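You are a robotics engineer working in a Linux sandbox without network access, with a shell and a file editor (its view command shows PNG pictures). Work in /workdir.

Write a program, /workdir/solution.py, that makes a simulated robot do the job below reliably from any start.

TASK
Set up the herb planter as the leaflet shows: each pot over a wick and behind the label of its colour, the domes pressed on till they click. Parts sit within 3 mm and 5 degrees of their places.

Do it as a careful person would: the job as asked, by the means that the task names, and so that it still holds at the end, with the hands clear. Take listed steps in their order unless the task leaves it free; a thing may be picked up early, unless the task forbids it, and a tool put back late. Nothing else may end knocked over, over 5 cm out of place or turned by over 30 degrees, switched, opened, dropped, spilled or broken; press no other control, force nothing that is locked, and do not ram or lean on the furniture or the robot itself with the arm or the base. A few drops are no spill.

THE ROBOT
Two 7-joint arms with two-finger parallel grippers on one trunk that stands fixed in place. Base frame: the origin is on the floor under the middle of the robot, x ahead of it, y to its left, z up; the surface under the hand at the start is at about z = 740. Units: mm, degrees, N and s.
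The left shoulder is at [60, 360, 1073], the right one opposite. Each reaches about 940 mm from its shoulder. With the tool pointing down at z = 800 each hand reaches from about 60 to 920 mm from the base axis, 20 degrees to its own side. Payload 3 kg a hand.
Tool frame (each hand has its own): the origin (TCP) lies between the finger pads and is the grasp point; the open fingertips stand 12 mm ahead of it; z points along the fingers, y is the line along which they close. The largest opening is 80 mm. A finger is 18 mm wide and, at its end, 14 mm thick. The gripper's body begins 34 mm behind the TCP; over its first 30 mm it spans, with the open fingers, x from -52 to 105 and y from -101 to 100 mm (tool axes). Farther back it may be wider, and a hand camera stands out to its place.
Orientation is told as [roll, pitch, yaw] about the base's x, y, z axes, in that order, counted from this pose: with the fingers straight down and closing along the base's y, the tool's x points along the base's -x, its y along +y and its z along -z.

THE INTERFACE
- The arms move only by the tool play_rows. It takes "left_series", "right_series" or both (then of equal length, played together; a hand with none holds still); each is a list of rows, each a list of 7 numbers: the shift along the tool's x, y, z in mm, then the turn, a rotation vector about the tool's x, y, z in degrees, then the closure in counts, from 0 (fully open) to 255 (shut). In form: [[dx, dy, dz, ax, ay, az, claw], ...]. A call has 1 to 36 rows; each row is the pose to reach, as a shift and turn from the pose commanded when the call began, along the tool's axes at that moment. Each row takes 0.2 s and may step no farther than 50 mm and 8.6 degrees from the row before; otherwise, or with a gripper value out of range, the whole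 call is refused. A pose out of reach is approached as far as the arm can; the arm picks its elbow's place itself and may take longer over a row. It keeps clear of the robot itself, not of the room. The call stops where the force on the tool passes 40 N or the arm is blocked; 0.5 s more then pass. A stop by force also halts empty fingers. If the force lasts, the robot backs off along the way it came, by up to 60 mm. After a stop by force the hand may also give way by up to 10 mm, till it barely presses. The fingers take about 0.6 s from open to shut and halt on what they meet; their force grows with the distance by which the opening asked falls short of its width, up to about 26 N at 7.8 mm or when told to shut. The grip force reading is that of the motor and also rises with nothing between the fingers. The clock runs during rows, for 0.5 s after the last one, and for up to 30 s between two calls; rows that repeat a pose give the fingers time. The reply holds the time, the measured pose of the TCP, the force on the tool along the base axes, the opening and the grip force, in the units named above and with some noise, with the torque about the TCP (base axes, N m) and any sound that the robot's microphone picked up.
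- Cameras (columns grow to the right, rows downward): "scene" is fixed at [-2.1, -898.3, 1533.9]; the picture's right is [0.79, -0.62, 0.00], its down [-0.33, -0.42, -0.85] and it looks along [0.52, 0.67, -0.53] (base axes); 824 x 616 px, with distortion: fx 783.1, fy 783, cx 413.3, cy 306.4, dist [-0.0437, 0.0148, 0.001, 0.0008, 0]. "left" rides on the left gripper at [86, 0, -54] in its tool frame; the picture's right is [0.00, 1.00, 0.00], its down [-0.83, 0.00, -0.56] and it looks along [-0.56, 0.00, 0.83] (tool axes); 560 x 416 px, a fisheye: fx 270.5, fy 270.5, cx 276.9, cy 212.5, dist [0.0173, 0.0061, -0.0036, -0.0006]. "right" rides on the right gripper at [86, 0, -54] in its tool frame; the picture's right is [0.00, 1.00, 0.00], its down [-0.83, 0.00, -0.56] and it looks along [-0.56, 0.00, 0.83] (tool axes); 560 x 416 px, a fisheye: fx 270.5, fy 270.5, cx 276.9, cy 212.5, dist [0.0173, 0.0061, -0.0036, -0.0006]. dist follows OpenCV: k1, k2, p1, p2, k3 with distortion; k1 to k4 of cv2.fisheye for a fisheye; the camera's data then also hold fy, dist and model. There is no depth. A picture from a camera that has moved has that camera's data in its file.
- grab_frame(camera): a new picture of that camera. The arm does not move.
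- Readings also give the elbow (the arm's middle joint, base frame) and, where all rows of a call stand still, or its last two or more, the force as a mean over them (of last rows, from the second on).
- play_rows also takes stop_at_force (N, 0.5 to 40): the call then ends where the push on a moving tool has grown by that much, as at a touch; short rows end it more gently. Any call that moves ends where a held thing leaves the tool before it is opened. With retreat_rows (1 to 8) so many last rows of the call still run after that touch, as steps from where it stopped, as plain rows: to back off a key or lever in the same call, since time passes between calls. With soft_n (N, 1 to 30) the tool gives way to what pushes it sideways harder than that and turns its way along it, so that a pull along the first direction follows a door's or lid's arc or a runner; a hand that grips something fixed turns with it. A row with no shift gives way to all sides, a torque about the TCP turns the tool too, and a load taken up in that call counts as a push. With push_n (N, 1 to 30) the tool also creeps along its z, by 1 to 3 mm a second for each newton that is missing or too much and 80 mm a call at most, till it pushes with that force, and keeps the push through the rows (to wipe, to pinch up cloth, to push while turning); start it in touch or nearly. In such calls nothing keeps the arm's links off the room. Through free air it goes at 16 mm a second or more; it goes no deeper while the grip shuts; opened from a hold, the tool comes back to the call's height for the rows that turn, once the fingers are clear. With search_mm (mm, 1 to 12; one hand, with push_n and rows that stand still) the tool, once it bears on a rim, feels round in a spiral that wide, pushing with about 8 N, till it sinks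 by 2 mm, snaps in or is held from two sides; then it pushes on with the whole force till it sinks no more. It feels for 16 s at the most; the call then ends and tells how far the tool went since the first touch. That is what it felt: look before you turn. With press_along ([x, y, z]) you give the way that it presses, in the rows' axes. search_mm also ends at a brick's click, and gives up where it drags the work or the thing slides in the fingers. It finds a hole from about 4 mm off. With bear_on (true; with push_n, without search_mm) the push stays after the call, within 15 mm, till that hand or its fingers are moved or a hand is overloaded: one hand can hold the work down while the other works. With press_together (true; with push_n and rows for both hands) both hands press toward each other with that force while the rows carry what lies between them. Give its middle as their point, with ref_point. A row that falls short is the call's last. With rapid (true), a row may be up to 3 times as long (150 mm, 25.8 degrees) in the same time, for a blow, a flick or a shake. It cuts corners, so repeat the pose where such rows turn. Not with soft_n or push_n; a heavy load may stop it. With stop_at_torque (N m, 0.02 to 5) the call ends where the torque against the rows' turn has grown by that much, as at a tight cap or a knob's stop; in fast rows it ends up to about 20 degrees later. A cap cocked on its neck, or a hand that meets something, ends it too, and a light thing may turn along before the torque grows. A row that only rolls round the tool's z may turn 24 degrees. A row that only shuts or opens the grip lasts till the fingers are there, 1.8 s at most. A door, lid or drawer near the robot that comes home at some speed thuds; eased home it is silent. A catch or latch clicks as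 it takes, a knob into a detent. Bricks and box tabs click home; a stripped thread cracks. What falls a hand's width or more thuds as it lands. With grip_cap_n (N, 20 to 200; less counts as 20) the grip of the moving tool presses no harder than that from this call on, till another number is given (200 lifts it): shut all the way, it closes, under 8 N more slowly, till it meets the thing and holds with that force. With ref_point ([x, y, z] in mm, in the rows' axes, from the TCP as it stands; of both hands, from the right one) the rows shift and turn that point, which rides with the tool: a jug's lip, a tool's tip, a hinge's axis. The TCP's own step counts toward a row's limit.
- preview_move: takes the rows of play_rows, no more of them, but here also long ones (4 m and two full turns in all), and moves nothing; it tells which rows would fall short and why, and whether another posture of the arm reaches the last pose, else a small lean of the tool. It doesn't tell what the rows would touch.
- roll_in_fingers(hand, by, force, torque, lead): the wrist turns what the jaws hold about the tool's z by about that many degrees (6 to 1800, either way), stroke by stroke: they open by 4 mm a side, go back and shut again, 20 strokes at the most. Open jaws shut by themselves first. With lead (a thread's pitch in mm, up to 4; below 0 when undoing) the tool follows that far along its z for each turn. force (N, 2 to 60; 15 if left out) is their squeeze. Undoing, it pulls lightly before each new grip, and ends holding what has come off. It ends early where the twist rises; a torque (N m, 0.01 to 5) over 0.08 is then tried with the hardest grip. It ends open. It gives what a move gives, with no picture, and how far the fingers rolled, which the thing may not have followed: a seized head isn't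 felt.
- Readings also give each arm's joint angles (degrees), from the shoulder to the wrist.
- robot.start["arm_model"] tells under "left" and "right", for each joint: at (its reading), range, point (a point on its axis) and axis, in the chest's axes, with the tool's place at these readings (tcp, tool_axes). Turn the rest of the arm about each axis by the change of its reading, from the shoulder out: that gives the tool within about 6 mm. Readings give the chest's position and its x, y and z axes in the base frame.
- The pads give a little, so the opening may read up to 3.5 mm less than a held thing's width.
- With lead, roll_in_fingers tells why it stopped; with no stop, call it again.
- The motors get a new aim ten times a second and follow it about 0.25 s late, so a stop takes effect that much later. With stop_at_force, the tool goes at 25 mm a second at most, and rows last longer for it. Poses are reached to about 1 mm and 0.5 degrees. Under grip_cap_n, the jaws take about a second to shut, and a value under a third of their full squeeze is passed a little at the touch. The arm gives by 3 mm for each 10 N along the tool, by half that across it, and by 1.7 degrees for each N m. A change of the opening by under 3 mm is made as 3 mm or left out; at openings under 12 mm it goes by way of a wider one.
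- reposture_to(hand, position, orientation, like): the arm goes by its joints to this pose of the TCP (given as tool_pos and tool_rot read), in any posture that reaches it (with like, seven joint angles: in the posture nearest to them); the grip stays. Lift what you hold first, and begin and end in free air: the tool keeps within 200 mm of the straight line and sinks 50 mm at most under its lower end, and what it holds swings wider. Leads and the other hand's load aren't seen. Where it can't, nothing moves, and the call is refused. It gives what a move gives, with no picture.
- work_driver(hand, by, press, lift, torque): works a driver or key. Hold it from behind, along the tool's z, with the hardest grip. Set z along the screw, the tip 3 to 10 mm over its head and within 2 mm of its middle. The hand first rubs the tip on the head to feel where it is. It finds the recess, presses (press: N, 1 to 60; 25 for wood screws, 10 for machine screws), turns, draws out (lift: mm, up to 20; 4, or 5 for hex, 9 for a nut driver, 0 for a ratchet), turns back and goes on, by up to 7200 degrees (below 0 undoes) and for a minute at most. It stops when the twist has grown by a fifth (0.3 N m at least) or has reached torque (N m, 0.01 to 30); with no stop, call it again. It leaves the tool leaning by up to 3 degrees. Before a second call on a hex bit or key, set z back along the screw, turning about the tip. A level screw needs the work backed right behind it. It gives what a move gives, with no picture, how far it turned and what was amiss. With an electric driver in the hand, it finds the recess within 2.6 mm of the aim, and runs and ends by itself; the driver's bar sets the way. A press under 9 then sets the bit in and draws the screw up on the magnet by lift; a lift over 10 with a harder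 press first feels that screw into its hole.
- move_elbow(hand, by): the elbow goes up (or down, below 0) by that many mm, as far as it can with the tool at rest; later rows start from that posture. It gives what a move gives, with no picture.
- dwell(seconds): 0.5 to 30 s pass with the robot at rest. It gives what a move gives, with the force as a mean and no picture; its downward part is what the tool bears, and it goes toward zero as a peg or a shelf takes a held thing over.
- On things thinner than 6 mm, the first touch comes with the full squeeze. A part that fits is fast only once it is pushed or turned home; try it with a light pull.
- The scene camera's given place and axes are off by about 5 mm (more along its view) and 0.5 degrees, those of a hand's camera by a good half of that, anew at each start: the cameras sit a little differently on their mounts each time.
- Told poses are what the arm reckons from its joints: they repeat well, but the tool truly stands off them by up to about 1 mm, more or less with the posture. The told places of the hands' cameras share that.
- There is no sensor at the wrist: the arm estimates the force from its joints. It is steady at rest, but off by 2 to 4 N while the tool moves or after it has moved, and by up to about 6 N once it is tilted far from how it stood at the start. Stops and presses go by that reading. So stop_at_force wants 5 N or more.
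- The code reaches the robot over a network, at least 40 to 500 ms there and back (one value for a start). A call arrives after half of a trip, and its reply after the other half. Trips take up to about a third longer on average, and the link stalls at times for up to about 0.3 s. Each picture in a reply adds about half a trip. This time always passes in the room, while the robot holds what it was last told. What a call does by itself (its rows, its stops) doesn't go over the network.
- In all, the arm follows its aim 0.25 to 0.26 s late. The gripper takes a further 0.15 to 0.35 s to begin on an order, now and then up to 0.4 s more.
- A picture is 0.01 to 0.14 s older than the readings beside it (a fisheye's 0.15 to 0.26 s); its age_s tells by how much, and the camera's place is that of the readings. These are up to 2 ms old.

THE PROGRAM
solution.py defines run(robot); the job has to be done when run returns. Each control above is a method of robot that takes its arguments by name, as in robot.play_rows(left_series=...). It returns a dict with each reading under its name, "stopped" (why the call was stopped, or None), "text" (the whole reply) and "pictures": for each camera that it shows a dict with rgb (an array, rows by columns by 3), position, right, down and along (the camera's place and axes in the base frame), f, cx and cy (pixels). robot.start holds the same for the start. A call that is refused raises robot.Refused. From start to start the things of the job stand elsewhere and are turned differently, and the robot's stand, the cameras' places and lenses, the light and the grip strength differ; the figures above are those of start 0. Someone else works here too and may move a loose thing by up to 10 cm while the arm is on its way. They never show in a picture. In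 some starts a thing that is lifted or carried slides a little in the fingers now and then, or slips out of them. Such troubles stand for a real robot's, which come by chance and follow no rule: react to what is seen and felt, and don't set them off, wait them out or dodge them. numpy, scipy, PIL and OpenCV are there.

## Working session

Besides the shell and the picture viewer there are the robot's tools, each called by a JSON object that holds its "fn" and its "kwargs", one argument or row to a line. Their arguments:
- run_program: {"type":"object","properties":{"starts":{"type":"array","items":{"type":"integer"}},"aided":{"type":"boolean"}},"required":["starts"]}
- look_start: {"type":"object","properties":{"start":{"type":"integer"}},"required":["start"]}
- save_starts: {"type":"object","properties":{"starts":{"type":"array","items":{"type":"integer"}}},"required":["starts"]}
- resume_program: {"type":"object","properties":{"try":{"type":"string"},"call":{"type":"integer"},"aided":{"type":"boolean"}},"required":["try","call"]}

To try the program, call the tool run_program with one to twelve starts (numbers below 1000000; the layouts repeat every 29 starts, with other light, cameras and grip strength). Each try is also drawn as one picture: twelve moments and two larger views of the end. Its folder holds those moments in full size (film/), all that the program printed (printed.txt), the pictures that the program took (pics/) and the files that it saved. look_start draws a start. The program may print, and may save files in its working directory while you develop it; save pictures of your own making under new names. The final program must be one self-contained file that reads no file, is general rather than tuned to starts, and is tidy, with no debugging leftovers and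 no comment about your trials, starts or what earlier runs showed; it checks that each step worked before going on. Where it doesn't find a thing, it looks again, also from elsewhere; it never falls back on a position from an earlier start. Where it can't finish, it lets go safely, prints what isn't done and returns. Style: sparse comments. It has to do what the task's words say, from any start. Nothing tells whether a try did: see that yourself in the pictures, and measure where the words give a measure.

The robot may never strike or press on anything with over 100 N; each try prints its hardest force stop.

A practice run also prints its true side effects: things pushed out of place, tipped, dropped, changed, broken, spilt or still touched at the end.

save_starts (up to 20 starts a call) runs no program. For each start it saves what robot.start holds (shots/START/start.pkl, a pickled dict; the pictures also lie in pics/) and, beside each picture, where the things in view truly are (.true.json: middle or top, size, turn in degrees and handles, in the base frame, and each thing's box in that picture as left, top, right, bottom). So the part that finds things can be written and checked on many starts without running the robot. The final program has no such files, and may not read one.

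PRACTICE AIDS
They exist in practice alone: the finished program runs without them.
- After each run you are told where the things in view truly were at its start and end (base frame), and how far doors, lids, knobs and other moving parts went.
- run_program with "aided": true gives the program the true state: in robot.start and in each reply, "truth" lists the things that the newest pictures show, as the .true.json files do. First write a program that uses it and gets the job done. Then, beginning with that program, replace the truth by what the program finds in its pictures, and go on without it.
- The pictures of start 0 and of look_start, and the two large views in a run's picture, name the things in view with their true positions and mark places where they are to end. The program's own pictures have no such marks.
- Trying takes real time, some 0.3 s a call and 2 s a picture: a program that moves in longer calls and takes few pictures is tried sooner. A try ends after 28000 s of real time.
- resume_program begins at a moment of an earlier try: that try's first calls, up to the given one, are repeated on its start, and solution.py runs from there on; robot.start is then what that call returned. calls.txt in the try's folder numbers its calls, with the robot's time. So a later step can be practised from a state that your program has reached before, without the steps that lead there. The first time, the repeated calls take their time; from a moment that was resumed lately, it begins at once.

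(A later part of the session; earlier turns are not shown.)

View /tmp/a.png

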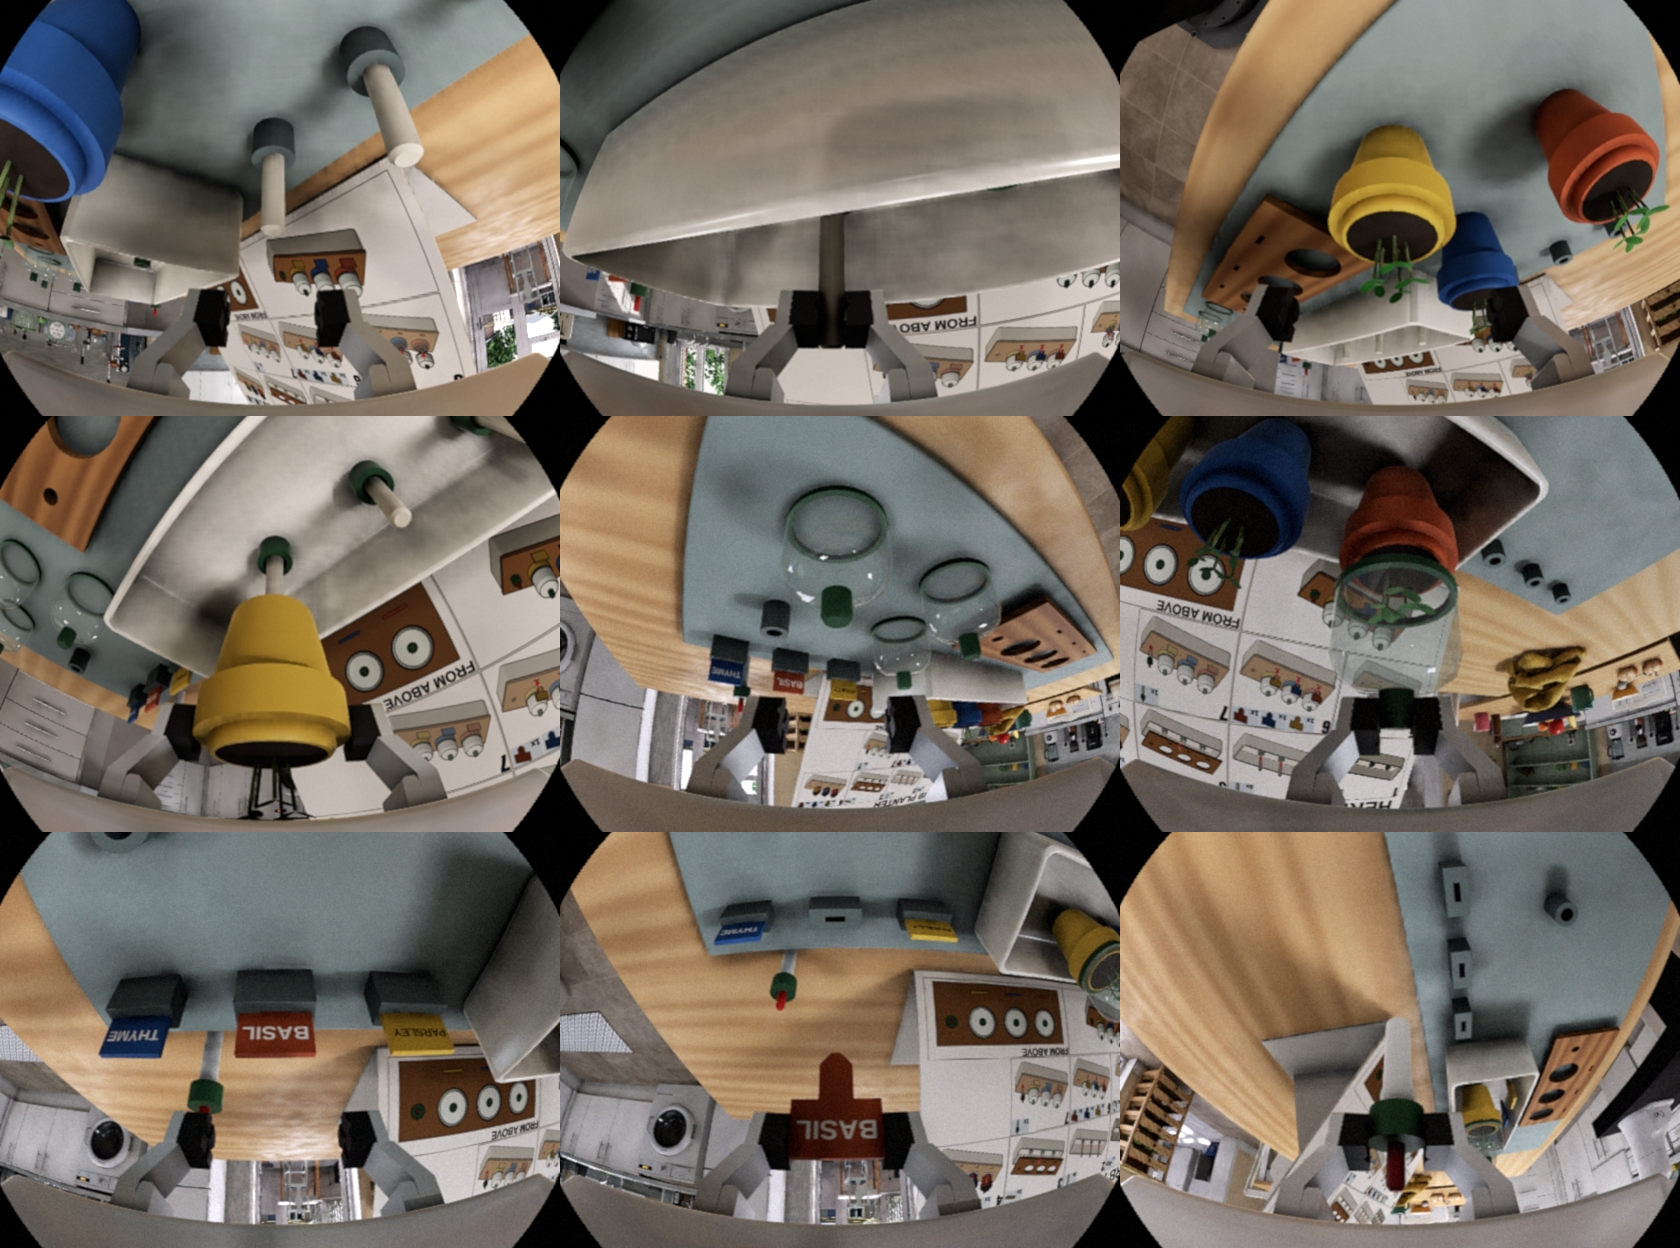

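```bash
mkdir -p /workdir/dev/src; cd /workdir/dev/src
cat > 10_model.py <<'EOF'
"""Sets up the herb planter in the leaflet's order: wicks, deck, pots, domes, labels, float.

Lengths are in mm, angles in degrees. Poses are 4 x 4 matrices. A hand's frame lies along
the base's axes when its fingers point down; a thing's frame has its origin at its foot.
"""
from dataclasses import dataclass, field

import cv2
import numpy as np
from numpy.linalg import inv, norm
from scipy.ndimage import gaussian_filter1d
from scipy.optimize import least_squares
from scipy.spatial.transform import Rotation

UP = np.array([0.0, 0.0, 1.0])


# ---------------------------------------------------------------- poses and solids

def pose(x=0, y=0, z=0, yaw=0, lean=0, roll=0):
    m = np.eye(4)
    m[:3, :3] = Rotation.from_euler("xyz", [roll, -lean, yaw], degrees=True).as_matrix()
    m[:3, 3] = x, y, z
    return m


def coords(m):
    roll, pitch, yaw = Rotation.from_matrix(m[:3, :3]).as_euler("xyz", degrees=True)
    return np.array([*m[:3, 3], yaw, -pitch, roll])


def nudge(step):
    """The pose made of a shift and a rotation vector."""
    m = pose(*step[:3])
    m[:3, :3] = Rotation.from_rotvec(step[3:], degrees=True).as_matrix()
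    return m


def step_of(m):
    return np.r_[m[:3, 3], Rotation.from_matrix(m[:3, :3]).as_rotvec(degrees=True)]


def carry(m, points):
    return points @ m[:3, :3].T + m[:3, 3]


def raised(m, height):
    return pose(z=height) @ m


def angle(a, b):
    return np.degrees(np.arccos(np.clip(a @ b, -1, 1)))


def spread(low, high, pitch):
    return np.linspace(low, high, int(np.ceil((high - low) / pitch)) + 1)


def midpoints(length, pitch):
    count = max(2, int(length / pitch))
    return (np.arange(count)[:, None] + 0.5) / count


class Round:
    """An upright cylinder or cut cone."""

    def __init__(self, radius, low, high, tone=None, top=None, at=(0, 0)):
        self.radii = radius, top or radius
        self.low, self.high, self.tone, self.at = low, high, tone, np.array([*at, 0.0])

    def distance(self, p):
        radius = np.interp(p[..., 2], (self.low, self.high), self.radii)
        side = np.hypot(p[..., 0] - self.at[0], p[..., 1] - self.at[1]) - radius
        end = np.maximum(self.low - p[..., 2], p[..., 2] - self.high)
        return np.where((side > 0) & (end > 0), np.hypot(side, end), np.maximum(side, end))

    def ring(self, z, pitch):
        radius = np.interp(z, (self.low, self.high), self.radii)
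        turn = 2 * np.pi * midpoints(max(2 * np.pi * radius, 12 * pitch), pitch)
        out = np.hstack([np.cos(turn), np.sin(turn), 0 * turn])
        return self.at + z * UP + radius * out, out

    def skin(self, pitch):
        return np.vstack([self.ring(z, pitch)[0] for z in spread(self.low, self.high, pitch)])

    def rim(self, pitch):
        points, out = self.ring(self.high, pitch)
        return points, np.cross(UP, out)

    def outline(self, eye, pitch):
        """Points on the silhouette seen from eye, with tangents that have the solid on their left."""
        slope = (self.radii[1] - self.radii[0]) / (self.high - self.low)
        found = []
        for z, facing in ((self.low, -1), (self.high, 1)):
            points, out = self.ring(z, pitch)
            cap = np.sign(facing * (eye[2] - z))
            keep = cap * ((eye - points) * (out - slope * UP)).sum(1) < 0
            found.append((points[keep], cap * facing * np.cross(UP, out[keep])))
        sight = eye - self.at
        ratio = (self.radii[0] + slope * (sight[2] - self.low)) / (norm(sight[:2]) + 1e-9)
        for way in (-1, 1) if abs(ratio) < 1 else ():
            turn = np.arctan2(sight[1], sight[0]) + way * np.arccos(ratio)
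            out = np.array([np.cos(turn), np.sin(turn), 0])
            run = (self.high - self.low) * (UP + slope * out)
            points = self.at + self.low * UP + self.radii[0] * out + midpoints(norm(run), pitch) * run
            found.append((points, np.tile(way * run / norm(run), (len(points), 1))))
        return [np.vstack(column) for column in zip(*found)]


class Box:
    def __init__(self, x, y, z, tone=None):
        self.bounds = np.array([b if np.ndim(b) else (-b, b) for b in (x, y, z)], float)
        self.middle, self.half = self.bounds.mean(1), np.ptp(self.bounds, axis=1) / 2
        self.tone = tone

    def distance(self, p):
        out = np.abs(p - self.middle) - self.half
        return norm(np.maximum(out, 0), axis=-1) + np.minimum(out.max(-1), 0)

    def skin(self, pitch):
        grid = np.stack(np.meshgrid(*(spread(*b, pitch) for b in self.bounds)), -1).reshape(-1, 3)
        return grid[self.distance(grid) > -1e-6]

    def edges(self, pairs, pitch):
        found = []
        for seen, hidden in pairs:
            along = np.cross(seen, hidden)
            reach = np.abs(along) @ self.half
            corner = self.middle + (seen + hidden) * self.half
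            points = corner + (2 * midpoints(2 * reach, pitch) - 1) * reach * along
            found.append((points, np.tile(along, (len(points), 1))))
        return [np.vstack(column) for column in zip(*found)]

    def rim(self, pitch):
        return self.edges([(UP, side) for side in FACES if not side[2]], pitch)

    def outline(self, eye, pitch):
        seen = FACES @ (eye - self.middle) > np.abs(FACES) @ self.half
        return self.edges([(a, b) for a in FACES[seen] for b in FACES[~seen] if not a @ b], pitch)


FACES = np.vstack([np.eye(3), -np.eye(3)])


@dataclass
class Shape:
    """Solids with a tone are matched in pictures, "plain" ones only hide, "glass" ones do neither."""
    solids: list
    holes: list = field(default_factory=list)
    grips: tuple = ()
    width: float = 0
    opening: float = 0
    spins: bool = False
    depth: float = 0

    def __post_init__(self):
        self.skin = np.vstack([solid.skin(8) for solid in self.solids])
        self.hull = Box(*np.stack([self.skin.min(0), self.skin.max(0)], 1))

    def distance(self, points, through=None):
        result = np.min([s.distance(points) for s in self.solids if s.tone != through], 0)
        for hole in self.holes:
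            result = np.maximum(result, -hole.distance(points))
        return result


@dataclass(eq=False)
class Thing:
    kind: str
    shape: Shape
    pose: np.ndarray = None
    colour: str = ""

    def __str__(self):
        return f"{self.colour} {self.kind}".strip()

    def distance(self, points, horizon, through=None):
        local = carry(inv(self.pose), points)
        near = (np.abs(local - self.shape.hull.middle) < self.shape.hull.half + horizon).all(-1)
        result = np.full(near.shape, float(horizon))
        if near.any():
            result[near] = np.minimum(self.shape.distance(local[near], through), horizon)
        return result


# ---------------------------------------------------------------- the kit

ROWS = {"orange": 95, "blue": 20, "yellow": -55}
ROW_X, SLOT_X, FLOAT_AT = 15, -38, (15, -116)
BOARD_HEIGHT, RIM_HEIGHT, DECK_HEIGHT, LIP_HEIGHT = 11, 60, 14.5, 6.5
WICK_HOLDERS = [(35, y) for y in (205, 267, 329)]
LABEL_HOLDERS = [(35, y) for y in (-200, -272, -344)]
FLOAT_HOLDER = (-60, -320)

BOARD = Shape([Box((-220, 80), 400, (-BOARD_HEIGHT, 0), "plain")]
              + [Round(10, 0, 16, "plain", at=at) for at in WICK_HOLDERS]
              + [Box((x - 8, x + 8), (y - 20, y + 20), (0, 25), "plain") for x, y in LABEL_HOLDERS]
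              + [Round(12, 0, 25, "plain", at=FLOAT_HOLDER)])
TROUGH = Shape([Box(55, 145, (0, RIM_HEIGHT), "white")], [Box(51, 141, (5, 99))])
SOCKETS = Shape([Round(11, 5, 20, "green", at=(ROW_X, y)) for y in ROWS.values()])
LEAFLET = Shape([Box((0, 4), 210, (0, 297), "white")])
WICK = Shape([Round(5, 0, 55, "white")], grips=[(0, 0, 47)], width=10, opening=30, spins=True, depth=14)
DECK = Shape([Box(55, 145, (LIP_HEIGHT, DECK_HEIGHT), "oak"), Box(50, 140, (0, LIP_HEIGHT), "plain")],
             [Round(26, -20, DECK_HEIGHT + 20, at=(ROW_X, y)) for y in ROWS.values()],
             grips=[(ROW_X, -17.5, 15)], width=22, opening=36, depth=LIP_HEIGHT)
DOME = Shape([Round(27.5, 0, 4, "green"), Round(27, 4, 30, "glass"), Round(27, 30, 44, "glass", top=14),
              Round(6.5, 44, 59, "green")], grips=[(0, 0, 59)], width=13, opening=36, spins=True, depth=6)
FLOAT = Shape([Round(6, 0, 50, "white"), Round(11, 50, 64, "green"), Round(3.3, 64, 82, "red")],
              grips=[(0, 0, 62)], width=21, opening=40, spins=True, depth=50)
POTS = {colour: Shape([Round(19, 0, 42, colour, top=24), Round(29, 42, 58, colour),
                       Round(23.3, 58, 64, colour), Round(16, 64, 86, "plain")],
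                      grips=[(0, 0, 59)], width=57, opening=72, spins=True, depth=42) for colour in ROWS}
LABELS = {colour: Shape([Box(2, 18, (22, 46), colour), Box(2, 7, (0, 22), colour)],
                        grips=[(0, 0, 41)], width=35, opening=50, depth=22) for colour in ROWS}


def hand_boxes(opening):
    """The fingers, then the gripper's body, its camera and the wrist, in the hand's frame."""
    inner = opening / 2
    fingers = [Box(9, sorted((way * (inner + near), way * (inner + far))), z)
               for way in (-1, 1) for near, far, z in ((0, 14, (-12, 8)), (0, 20, (8, 21)), (4, 26, (21, 34)))]
    return fingers + [Box(19, 102, (34, 60)), Box(28, 102, (60, 100)), Box((19, 53), 21, (45, 88)),
                      Box((-111, -75), 14, (47, 86)), Box((-75, -28), 8, (62, 86)), Box(48, 48, (100, 250))]


def hand_skin(opening):
    boxes = hand_boxes(opening)
    return np.vstack([box.skin(pitch) for box, pitch in zip(boxes, [7] * 6 + [9, 16, 11, 10, 16, 32])])
EOF
cat > 30_arm.py <<'EOF'


# ---------------------------------------------------------------- moving the arms

class Trouble(Exception):
    """A step did not work; it may be tried anew."""


class Arm:
    TOOL_AXES = np.array([-1, 1, -1] * 2)
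    REACH = 704

    def __init__(self, robot, name):
        self.robot, self.name = robot, name
        self.side = 1 if name == "left" else -1
        self.shoulder = np.add(robot.start["chest position"], [60, 360 * self.side, 0])
        self.opening = 80
        self.read(robot.start)
        self.aim = self.pose

    def read(self, reply):
        roll, pitch, yaw = reply[self.name + "_tool_rot"]
        self.pose = pose(*reply[self.name + "_tool_pos"], yaw, -pitch, roll)
        self.gap = reply[self.name + "_opening"]
        self.joints = reply[self.name + "_joint angles"]
        self.elbow = np.array(reply[self.name + "_elbow"])
        self.stopped, self.heard = reply["stopped"] or "", str(reply.get("heard") or "")

    def stretch(self, m):
        """Distance from the shoulder to the wrist."""
        flange = m[:3, 3] + 207 * m[:3, 2] - self.shoulder
        along = flange @ m[:3, 2]
        return np.hypot(along, norm(flange - along * m[:3, 2]) - 88)

    def bearing(self, m):
        return np.degrees(np.arctan2(*(m[:3, 3] - self.shoulder)[1::-1]))

    def twist(self, m):
        """The hand's yaw against the arm's bearing, within the wrist's travel."""
        middle = -45 * self.side
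        return (np.degrees(np.arctan2(-m[0, 1], m[1, 1])) - self.bearing(m) - middle + 180) % 360 + middle - 180

    def between(self, start, goal, pace, turn=7):
        """Evenly spaced poses after start, up to goal, that turn the way the wrist can."""
        a, b = coords(start), coords(goal)
        for c, m in ((a, start), (b, goal)):
            c[3] += 360 * round((self.bearing(m) + self.twist(m) - c[3]) / 360)
        count = int(max(norm((b - a)[:3]) / pace, norm((b - a)[3:]) / turn)) + 1
        return [pose(*(a + (b - a) * k / count)) for k in range(1, count + 1)]

    def rows(self, path):
        claw = round((80 - self.opening) * 255 / 80)
        return {self.name + "_series": [[*map(float, step_of(inv(self.aim) @ m) * self.TOOL_AXES), claw] for m in path]}

    def play(self, path, **options):
        """Follows the path; tells whether it ran to its end."""
        for k in range(0, len(path), 22):
            part = path[k:k + 22]
            self.read(self.robot.play_rows(**self.rows(part), **options))
            miss = step_of(inv(part[-1]) @ self.pose)
            astray = norm(miss[:3]) > 6 or norm(miss[3:]) > 3
            self.aim = self.pose if self.stopped or astray else part[-1]
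            if self.stopped or astray:
                return False
        return True

    def go(self, goal, pace=40, **options):
        return self.play(self.between(self.aim, goal, pace) + [goal], **options)

    def reaches(self, path):
        return not any("fall short" in key for key in self.robot.preview_move(**self.rows(path)))

    def set_opening(self, opening):
        self.opening = opening
        self.play([self.aim] * 3)
EOF
cat > 40_plan.py <<'EOF'


# ---------------------------------------------------------------- choosing a hand and a grip

@dataclass
class Plan:
    cost: float
    arm: Arm
    grip: np.ndarray
    goal: np.ndarray


def gaps(points, things, table, horizon):
    """Least distance from each set of points to each thing and to the table."""
    found = [thing.distance(points, horizon).min(-1) for thing in things]
    return np.stack(found + [np.minimum(points[..., 2].min(-1) - table, horizon)], -1)


def crowding(hands, skin, things, table):
    points = np.einsum("kij,nj->kni", hands[:, :3, :3], skin) + hands[:, None, :3, 3]
    room = gaps(points, things, table, 14)
    return np.where(room.min(-1) < 1, np.inf, (((14 - room) / 6) ** 2).sum(-1))


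def strain(arm, hand):
    stretch = max(arm.stretch(hand), arm.stretch(raised(hand, 100)))
    twist = arm.twist(hand)
    if stretch > arm.REACH or abs(twist + 45 * arm.side) > 150:
        return np.inf
    lean = angle(hand[:3, 2], UP)
    return (max(0, stretch - 660) / 25) ** 2 + (twist / 90) ** 2 + (lean / 25) ** 2


def plans(arms, part, start, goal, things, table):
    """Ways to take the part from start to goal with one grip, the best first."""
    shape, found = part.shape, []
    skin = hand_skin(shape.opening)
    turns = np.array([pose(yaw=yaw) for yaw in range(0, 360, 10 if shape.spins else 180)])
    for point in shape.grips:
        for lean in range(-135, 136, 5):
            grips = pose(*point) @ turns @ pose(lean=lean)
            ends = []
            for at in (start, goal):
                hands = at @ grips
                cost = np.full((len(arms), len(turns)), np.inf)
                for k in np.flatnonzero((np.abs(hands[:, 2, 1]) < 0.12) & (hands[:, 2, 2] > 0.57)):
                    cost[:, k] = [strain(arm, hands[k]) for arm in arms]
                ends.append((at, hands, cost))
            if np.isinf(sum(cost.min(1) for _, _, cost in ends)).all():
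                continue
            for at, hands, cost in ends:
                able = np.isfinite(cost).any(0)
                cost[:, able] += crowding(hands[able], skin, things + [Thing(part.kind, shape, at)], table)
            for arm, picks, puts in zip(arms, ends[0][2], ends[1][2]):
                pick_twist, put_twist = ([arm.twist(hand) for hand in hands] for _, hands, _ in ends)
                total = picks[:, None] + puts + np.abs(np.subtract.outer(pick_twist, put_twist)) / 120
                if not shape.spins:
                    total[~np.eye(len(turns), dtype=bool)] = np.inf
                i, j = np.unravel_index(total.argmin(), total.shape)
                if np.isfinite(total[i, j]):
                    found.append(Plan(total[i, j], arm, grips[i], goal @ grips[j] @ inv(grips[i])))
    return sorted(found, key=lambda plan: plan.cost)
EOF
cd /workdir; cat > dev/build.py <<'EOF'
import glob,sys
src=''.join(open(f).read() for f in sorted(glob.glob('/workdir/dev/src/*.py')))
open('/workdir/dev/core.py','w').write(src)
for h in sys.argv[1:]: src+='\n\n'+open('/workdir/dev/'+h+'.py').read()
open('/workdir/solution.py','w').write(src)
EOF
python3 dev/build.py
cat > dev/truth.py <<'EOF'
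KEYS={'wick':'wick','deck':'deck','pot':'pot','dome':'dome','label':'label','float':'float','trough':'trough','board':'board'}
LCOL={'basil':'orange','thyme':'blue','parsley':'yellow'}
def truth_thing(t):
    n=t['name']; kind=[k for k in KEYS if k in n]
    if not kind: return None
    kind=kind[0]; col=''
    if kind=='pot': col=n.split()[0]
    if kind=='label': col=LCOL[n.split()[0]]
    shape={'wick':WICK,'deck':DECK,'dome':DOME,'float':FLOAT,'trough':TROUGH,'board':BOARD}.get(kind) or (POTS if kind=='pot' else LABELS)[col]
    h=t['size'][2] if kind!='deck' else 14.5
    c=np.array(t['centre'],float)
    if t['tilt']<25:
        if kind not in('board',): c[2]=(c[2]+sum(t['foot_top_z']))/3
        m=pose(*c,t['yaw']+90)@pose(z=-h/2)
    else:
        m=pose(*c,t['yaw']+90,-t['tilt'])@pose(z=-h/2)
    return Thing(kind,shape,m,col)
EOF
cat > dev/tplan.py <<'EOF'
import sys,json,pickle,time; sys.path.insert(0,'/workdir/dev')
from core import *
exec(open('/workdir/dev/truth.py').read())
class R: pass
def load(s):
    T={}
    for c in ('scene','left','right'):
        for t in json.load(open(f'/workdir/shots/{s}/pics/000_{c}.true.json'))['things']: T[(t['name'],tuple(t['centre']))]=t
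    r=R(); r.start=pickle.load(open(f'/workdir/shots/{s}/start.pkl','rb'))
    return r,[truth_thing(t) for t in T.values()]
if __name__=='__main__':
  for s in map(int,sys.argv[1:]):
    r,L=load(s); arms=[Arm(r,'left'),Arm(r,'right')]
    T=[t for t in L if t.kind=='trough'][0].pose; T[2,3]=751
    for t in L:
        if t.kind=='board': t.pose=T
    L.append(Thing('leaflet',LEAFLET,T@pose(130,20,-11,lean=-27)))
    def get(k,c=''): return [t for t in L if t.kind==k and t.colour==c]
    jobs=[(w,T@pose(15,y,6)) for w,y in zip(sorted(get('wick'),key=lambda t:t.pose[1,3]),(-55,20,95))]
    jobs+=[(get('deck')[0],T@pose(z=53.5))]
    jobs+=[(get('pot',c)[0],T@pose(15,ROWS[c],26)) for c in('yellow','blue','orange')]
    jobs+=[(w,T@pose(15,y,84)) for w,y in zip(sorted(get('dome'),key=lambda t:-t.pose[1,3]),(95,20,-55))]
    jobs+=[(get('label',c)[0],T@pose(-38,ROWS[c],46)) for c in ROWS]
    jobs+=[(get('float')[0],T@pose(15,-116,18))]
    out=[];t0=time.time()
    for p,g in jobs:
        P=plans(arms,p,p.pose,g,[t for t in L if t is not p],740)
        if P:
            a=P[0]; u=coords(p.pose@a.grip); v=coords(a.goal@a.grip)
            out.append('%s:%s%.0f/%d,%d,%d'%(p.kind[:2],a.arm.name[0],a.cost,round(v[4]),round(u[3]),round(v[3])))
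        else: out.append(p.kind[:2]+':NONE')
        p.pose=g
    print(s,T[:2,3],'%.0fs'%(time.time()-t0),' '.join(out),flush=True)
EOF
python3 dev/tplan.py 0 5 10 11 21
```

```text
0 [790. -45.] 10s wi:l11/35,-40,-20 wi:l4/25,0,-10 wi:l3/15,-20,-30 de:NONE po:r8/10,40,20 po:l13/30,-35,-50 po:l10/15,-30,-50 do:l7/20,-48,-20 do:r6/20,10,30 do:r5/10,4,20 la:r9/20,0,0 la:r8/20,0,0 la:r14/15,0,0 fl:NONE
5 [640.   5.] 18s wi:l1/-5,0,-20 wi:l1/0,0,-20 wi:l1/0,-10,-30 de:r18/0,0,0 po:r5/0,50,20 po:l5/0,-30,-50 po:l5/0,-30,-50 do:l4/0,-49,-20 do:r4/0,20,30 do:r4/0,10,30 la:r9/20,0,0 la:r8/20,0,0 la:r14/15,0,0 fl:NONE
10 [790.  55.] 11s wi:l4/20,-50,-20 wi:l2/10,0,-20 wi:l2/10,20,0 de:NONE po:l10/15,0,-20 po:l9/5,-30,-50 po:l7/0,-30,-50 do:l5/10,-38,-10 do:r9/30,17,30 do:r7/20,8,30 la:NONE la:r11/15,0,0 la:r14/15,0,0 fl:NONE
11 [590. -95.] 18s wi:r1/0,40,20 wi:l1/0,-10,-20 wi:l1/0,-10,-30 de:r18/0,0,0 po:r5/0,49,20 po:l5/0,-35,-50 po:r5/0,70,50 do:r4/0,10,40 do:r4/0,10,30 do:r4/0,-4,20 la:r9/20,0,0 la:r8/20,0,0 la:r14/15,0,0 fl:NONE
21 [740. -95.] 12s wi:r9/25,20,10 wi:l4/15,-10,-20 wi:l2/10,-10,-30 de:r22/0,13,180 po:r5/0,40,10 po:r10/15,60,50 po:l7/5,-30,-50 do:r5/10,10,30 do:r5/5,0,20 do:r4/0,-6,20 la:r11/15,0,0 la:r8/20,0,0 la:r15/15,0,0 fl:NONE
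```

```bash
cd /workdir; python3 - <<'EOF'
import re
p='dev/src/10_model.py'; s=open(p).read()
s=s.replace("grips=[(ROW_X, -17.5, 15)], width=22, opening=36","grips=[(ROW_X, -17.5, 18)], width=22, opening=34")
s=s.replace("grips=[(0, 0, 62)]","grips=[(0, 0, 67)]")
open(p,'w').write(s)
p='dev/src/40_plan.py'; s=open(p).read()
s=s.replace('''    return (max(0, stretch - 660) / 25) ** 2 + (twist / 90) ** 2 + (lean / 25) ** 2''','''    across = max(0, -arm.side * hand[1, 3] - 80)
    return (max(0, stretch - 660) / 25) ** 2 + (twist / 90) ** 2 + (lean / 25) ** 2 + (across / 80) ** 2''')
s=s.replace('''    skin = hand_skin(shape.opening)
''','''    skins = hand_skin(shape.opening), hand_skin(shape.width + RELEASE)
''').replace('''            for at, hands, cost in ends:
                able''','''            for (at, hands, cost), skin in zip(ends, skins):
                able''')
s=s.replace('''@dataclass
class Plan''','''RELEASE = 9


@dataclass
class Plan''')
open(p,'w').write(s)
EOF
python3 dev/build.py; (python3 dev/tplan.py $(seq 0 14) > /tmp/p1 & python3 dev/tplan.py $(seq 15 28) > /tmp/p2; wait); cat /tmp/p1 /tmp/p2 | python3 -c "
import sys,re
for l in sys.stdin:
    w=l.split(); print(' '.join(w[:4]), ' '.join(x for x in w[4:] if 'NONE' in x or (':' in x and (int(re.search(r'(\d+)/',x).group(1))>12 or x[:2] in('fl','de')))))"
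```

```text
0 [790. -45.] 9s wi:l14/35,-40,-20 de:r18/10,0,0 po:l13/30,-35,-50 do:l16/15,-48,-20 la:r15/15,0,0 fl:r9/15,6,70
1 [740. 55.] 12s de:l16/0,0,0 la:r15/15,0,0 fl:r8/0,-33,-60
2 [790. -45.] 8s wi:l16/35,-40,-20 de:r18/10,0,0 po:l13/30,-30,-50 do:NONE la:r15/15,0,0 fl:NONE
3 [690. 5.] 15s de:r15/0,0,0 la:r15/-5,180,180 la:r15/15,0,0 fl:r8/-5,-27,-60
4 [690. -95.] 15s de:r15/0,0,0 la:r15/10,0,0 la:r14/15,0,0 la:r17/15,0,0 fl:r7/-5,-39,-60
5 [640. 5.] 16s de:r15/0,0,0 la:r15/15,0,0 fl:r8/-5,-28,-60
6 [640. -45.] 16s de:r15/0,-4,0 la:r15/15,0,0 fl:NONE
7 [690. 55.] 16s de:l15/0,0,0 la:r15/15,0,0 fl:r8/-5,-27,-60
8 [740. 5.] 13s de:r16/0,0,0 la:r15/15,0,0 fl:r8/-5,-14,-60
9 [690. 105.] 16s de:l15/0,0,0 la:r14/20,0,0 la:r15/15,0,0 fl:r8/-5,-21,-60
10 [790. 55.] 10s de:l24/-10,-7,180 do:NONE la:NONE la:r13/15,0,0 la:r15/15,0,0 fl:r9/15,38,60
11 [590. -95.] 18s de:r15/0,0,0 la:r15/15,0,0 fl:r7/-5,-56,-60
12 [740. -95.] 13s de:r15/0,0,0 la:r14/10,0,0 la:r15/15,0,0 fl:r7/-5,-36,-60
13 [790. 5.] 10s de:r20/15,0,0 po:l13/30,-14,-30 do:NONE la:r15/20,0,0 la:r15/15,0,0 fl:r9/10,23,50
15 [740. 5.] 13s de:r16/0,0,0 la:r15/15,0,0 fl:r8/-5,-48,-60
16 [690. 105.] 14s de:l15/0,0,0 la:r17/25,0,0 la:r15/15,0,0 fl:r8/-5,-16,-60
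17 [590. 5.] 17s de:r15/0,0,0 la:r15/15,0,0 fl:r8/-5,-29,-60
18 [640. 5.] 16s de:r15/0,0,0 la:r15/15,0,0 fl:r8/-5,-33,-60
19 [640. -45.] 15s de:r15/0,0,0 la:r15/15,0,0 fl:NONE
20 [740. -45.] 13s de:r15/0,0,0 la:r13/10,0,0 la:r15/15,0,0 fl:r8/-5,-37,-60
21 [740. -95.] 12s de:r19/0,13,180 la:r16/15,0,0 fl:r7/-5,-28,-60
22 [590. 55.] 18s de:l15/0,0,0 la:r15/15,0,0 fl:r8/-5,-29,-60
23 [690. 5.] 16s de:r15/0,0,0 la:r15/15,0,0 fl:r8/-5,-41,-60
24 [690. -45.] 16s de:l19/0,-167,0 la:r15/15,0,0 fl:r8/-5,-39,-60
25 [640. 55.] 16s de:l18/0,-167,0 la:r15/15,0,0 fl:NONE
26 [640. -45.] 17s de:r15/0,0,0 la:r15/15,0,0 fl:r8/-5,-36,-60
27 [640. -45.] 16s de:r15/0,4,0 la:r15/15,0,0 fl:r8/-5,-31,-60
28 [690. -45.] 14s de:r15/0,0,0 la:r15/15,0,0 fl:NONETraceback (most recent call last):
  File "/workdir/dev/tplan.py", line 14, in <module>
    T=[t for t in L if t.kind=='trough'][0].pose; T[2,3]=751
                       ^^^^^^
AttributeError: 'NoneType' object has no attribute 'kind'
```

```bash
cd /workdir; grep -o '"name": "[^"]*"' shots/*/pics/*.true.json -h | sort | uniq -c; grep -l -v -E 'zzz' shots/14/pics/*.true.json | head -1; python3 - <<'EOF'
import json,glob
for f in glob.glob('shots/*/pics/*.true.json'):
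    for t in json.load(open(f))['things']:
        if not any(k in t['name'] for k in ('wick','deck','pot','label','float','dome','planter')): print(f,t)
import sys; sys.path.insert(0,'dev')
from cam import *
L={t:r['pictures'][h] for t,h,r in pickle.load(open('runs/003_start5/log.pkl','rb'))}
a=[cv2.resize(L[k]['rgb'][...,::-1],None,fx=1.5,fy=1.5,interpolation=cv2.INTER_CUBIC) for k in ('trough_top','trough','deck','closed')]
cv2.imwrite('/tmp/a.png',np.vstack([np.hstack(a[:2]),np.hstack(a[2:])]))
EOF
```

```text
     87 "name": "basil label"
     87 "name": "blue herb pot"
    261 "name": "clear dome"
     84 "name": "herb planter board"
      3 "name": "herb planter leaflet"
     87 "name": "level float"
     87 "name": "oak deck"
     87 "name": "orange herb pot"
     87 "name": "parsley label"
     87 "name": "planter trough"
     87 "name": "thyme label"
    261 "name": "wick stick"
     87 "name": "yellow herb pot"
shots/14/pics/000_left.true.json
```

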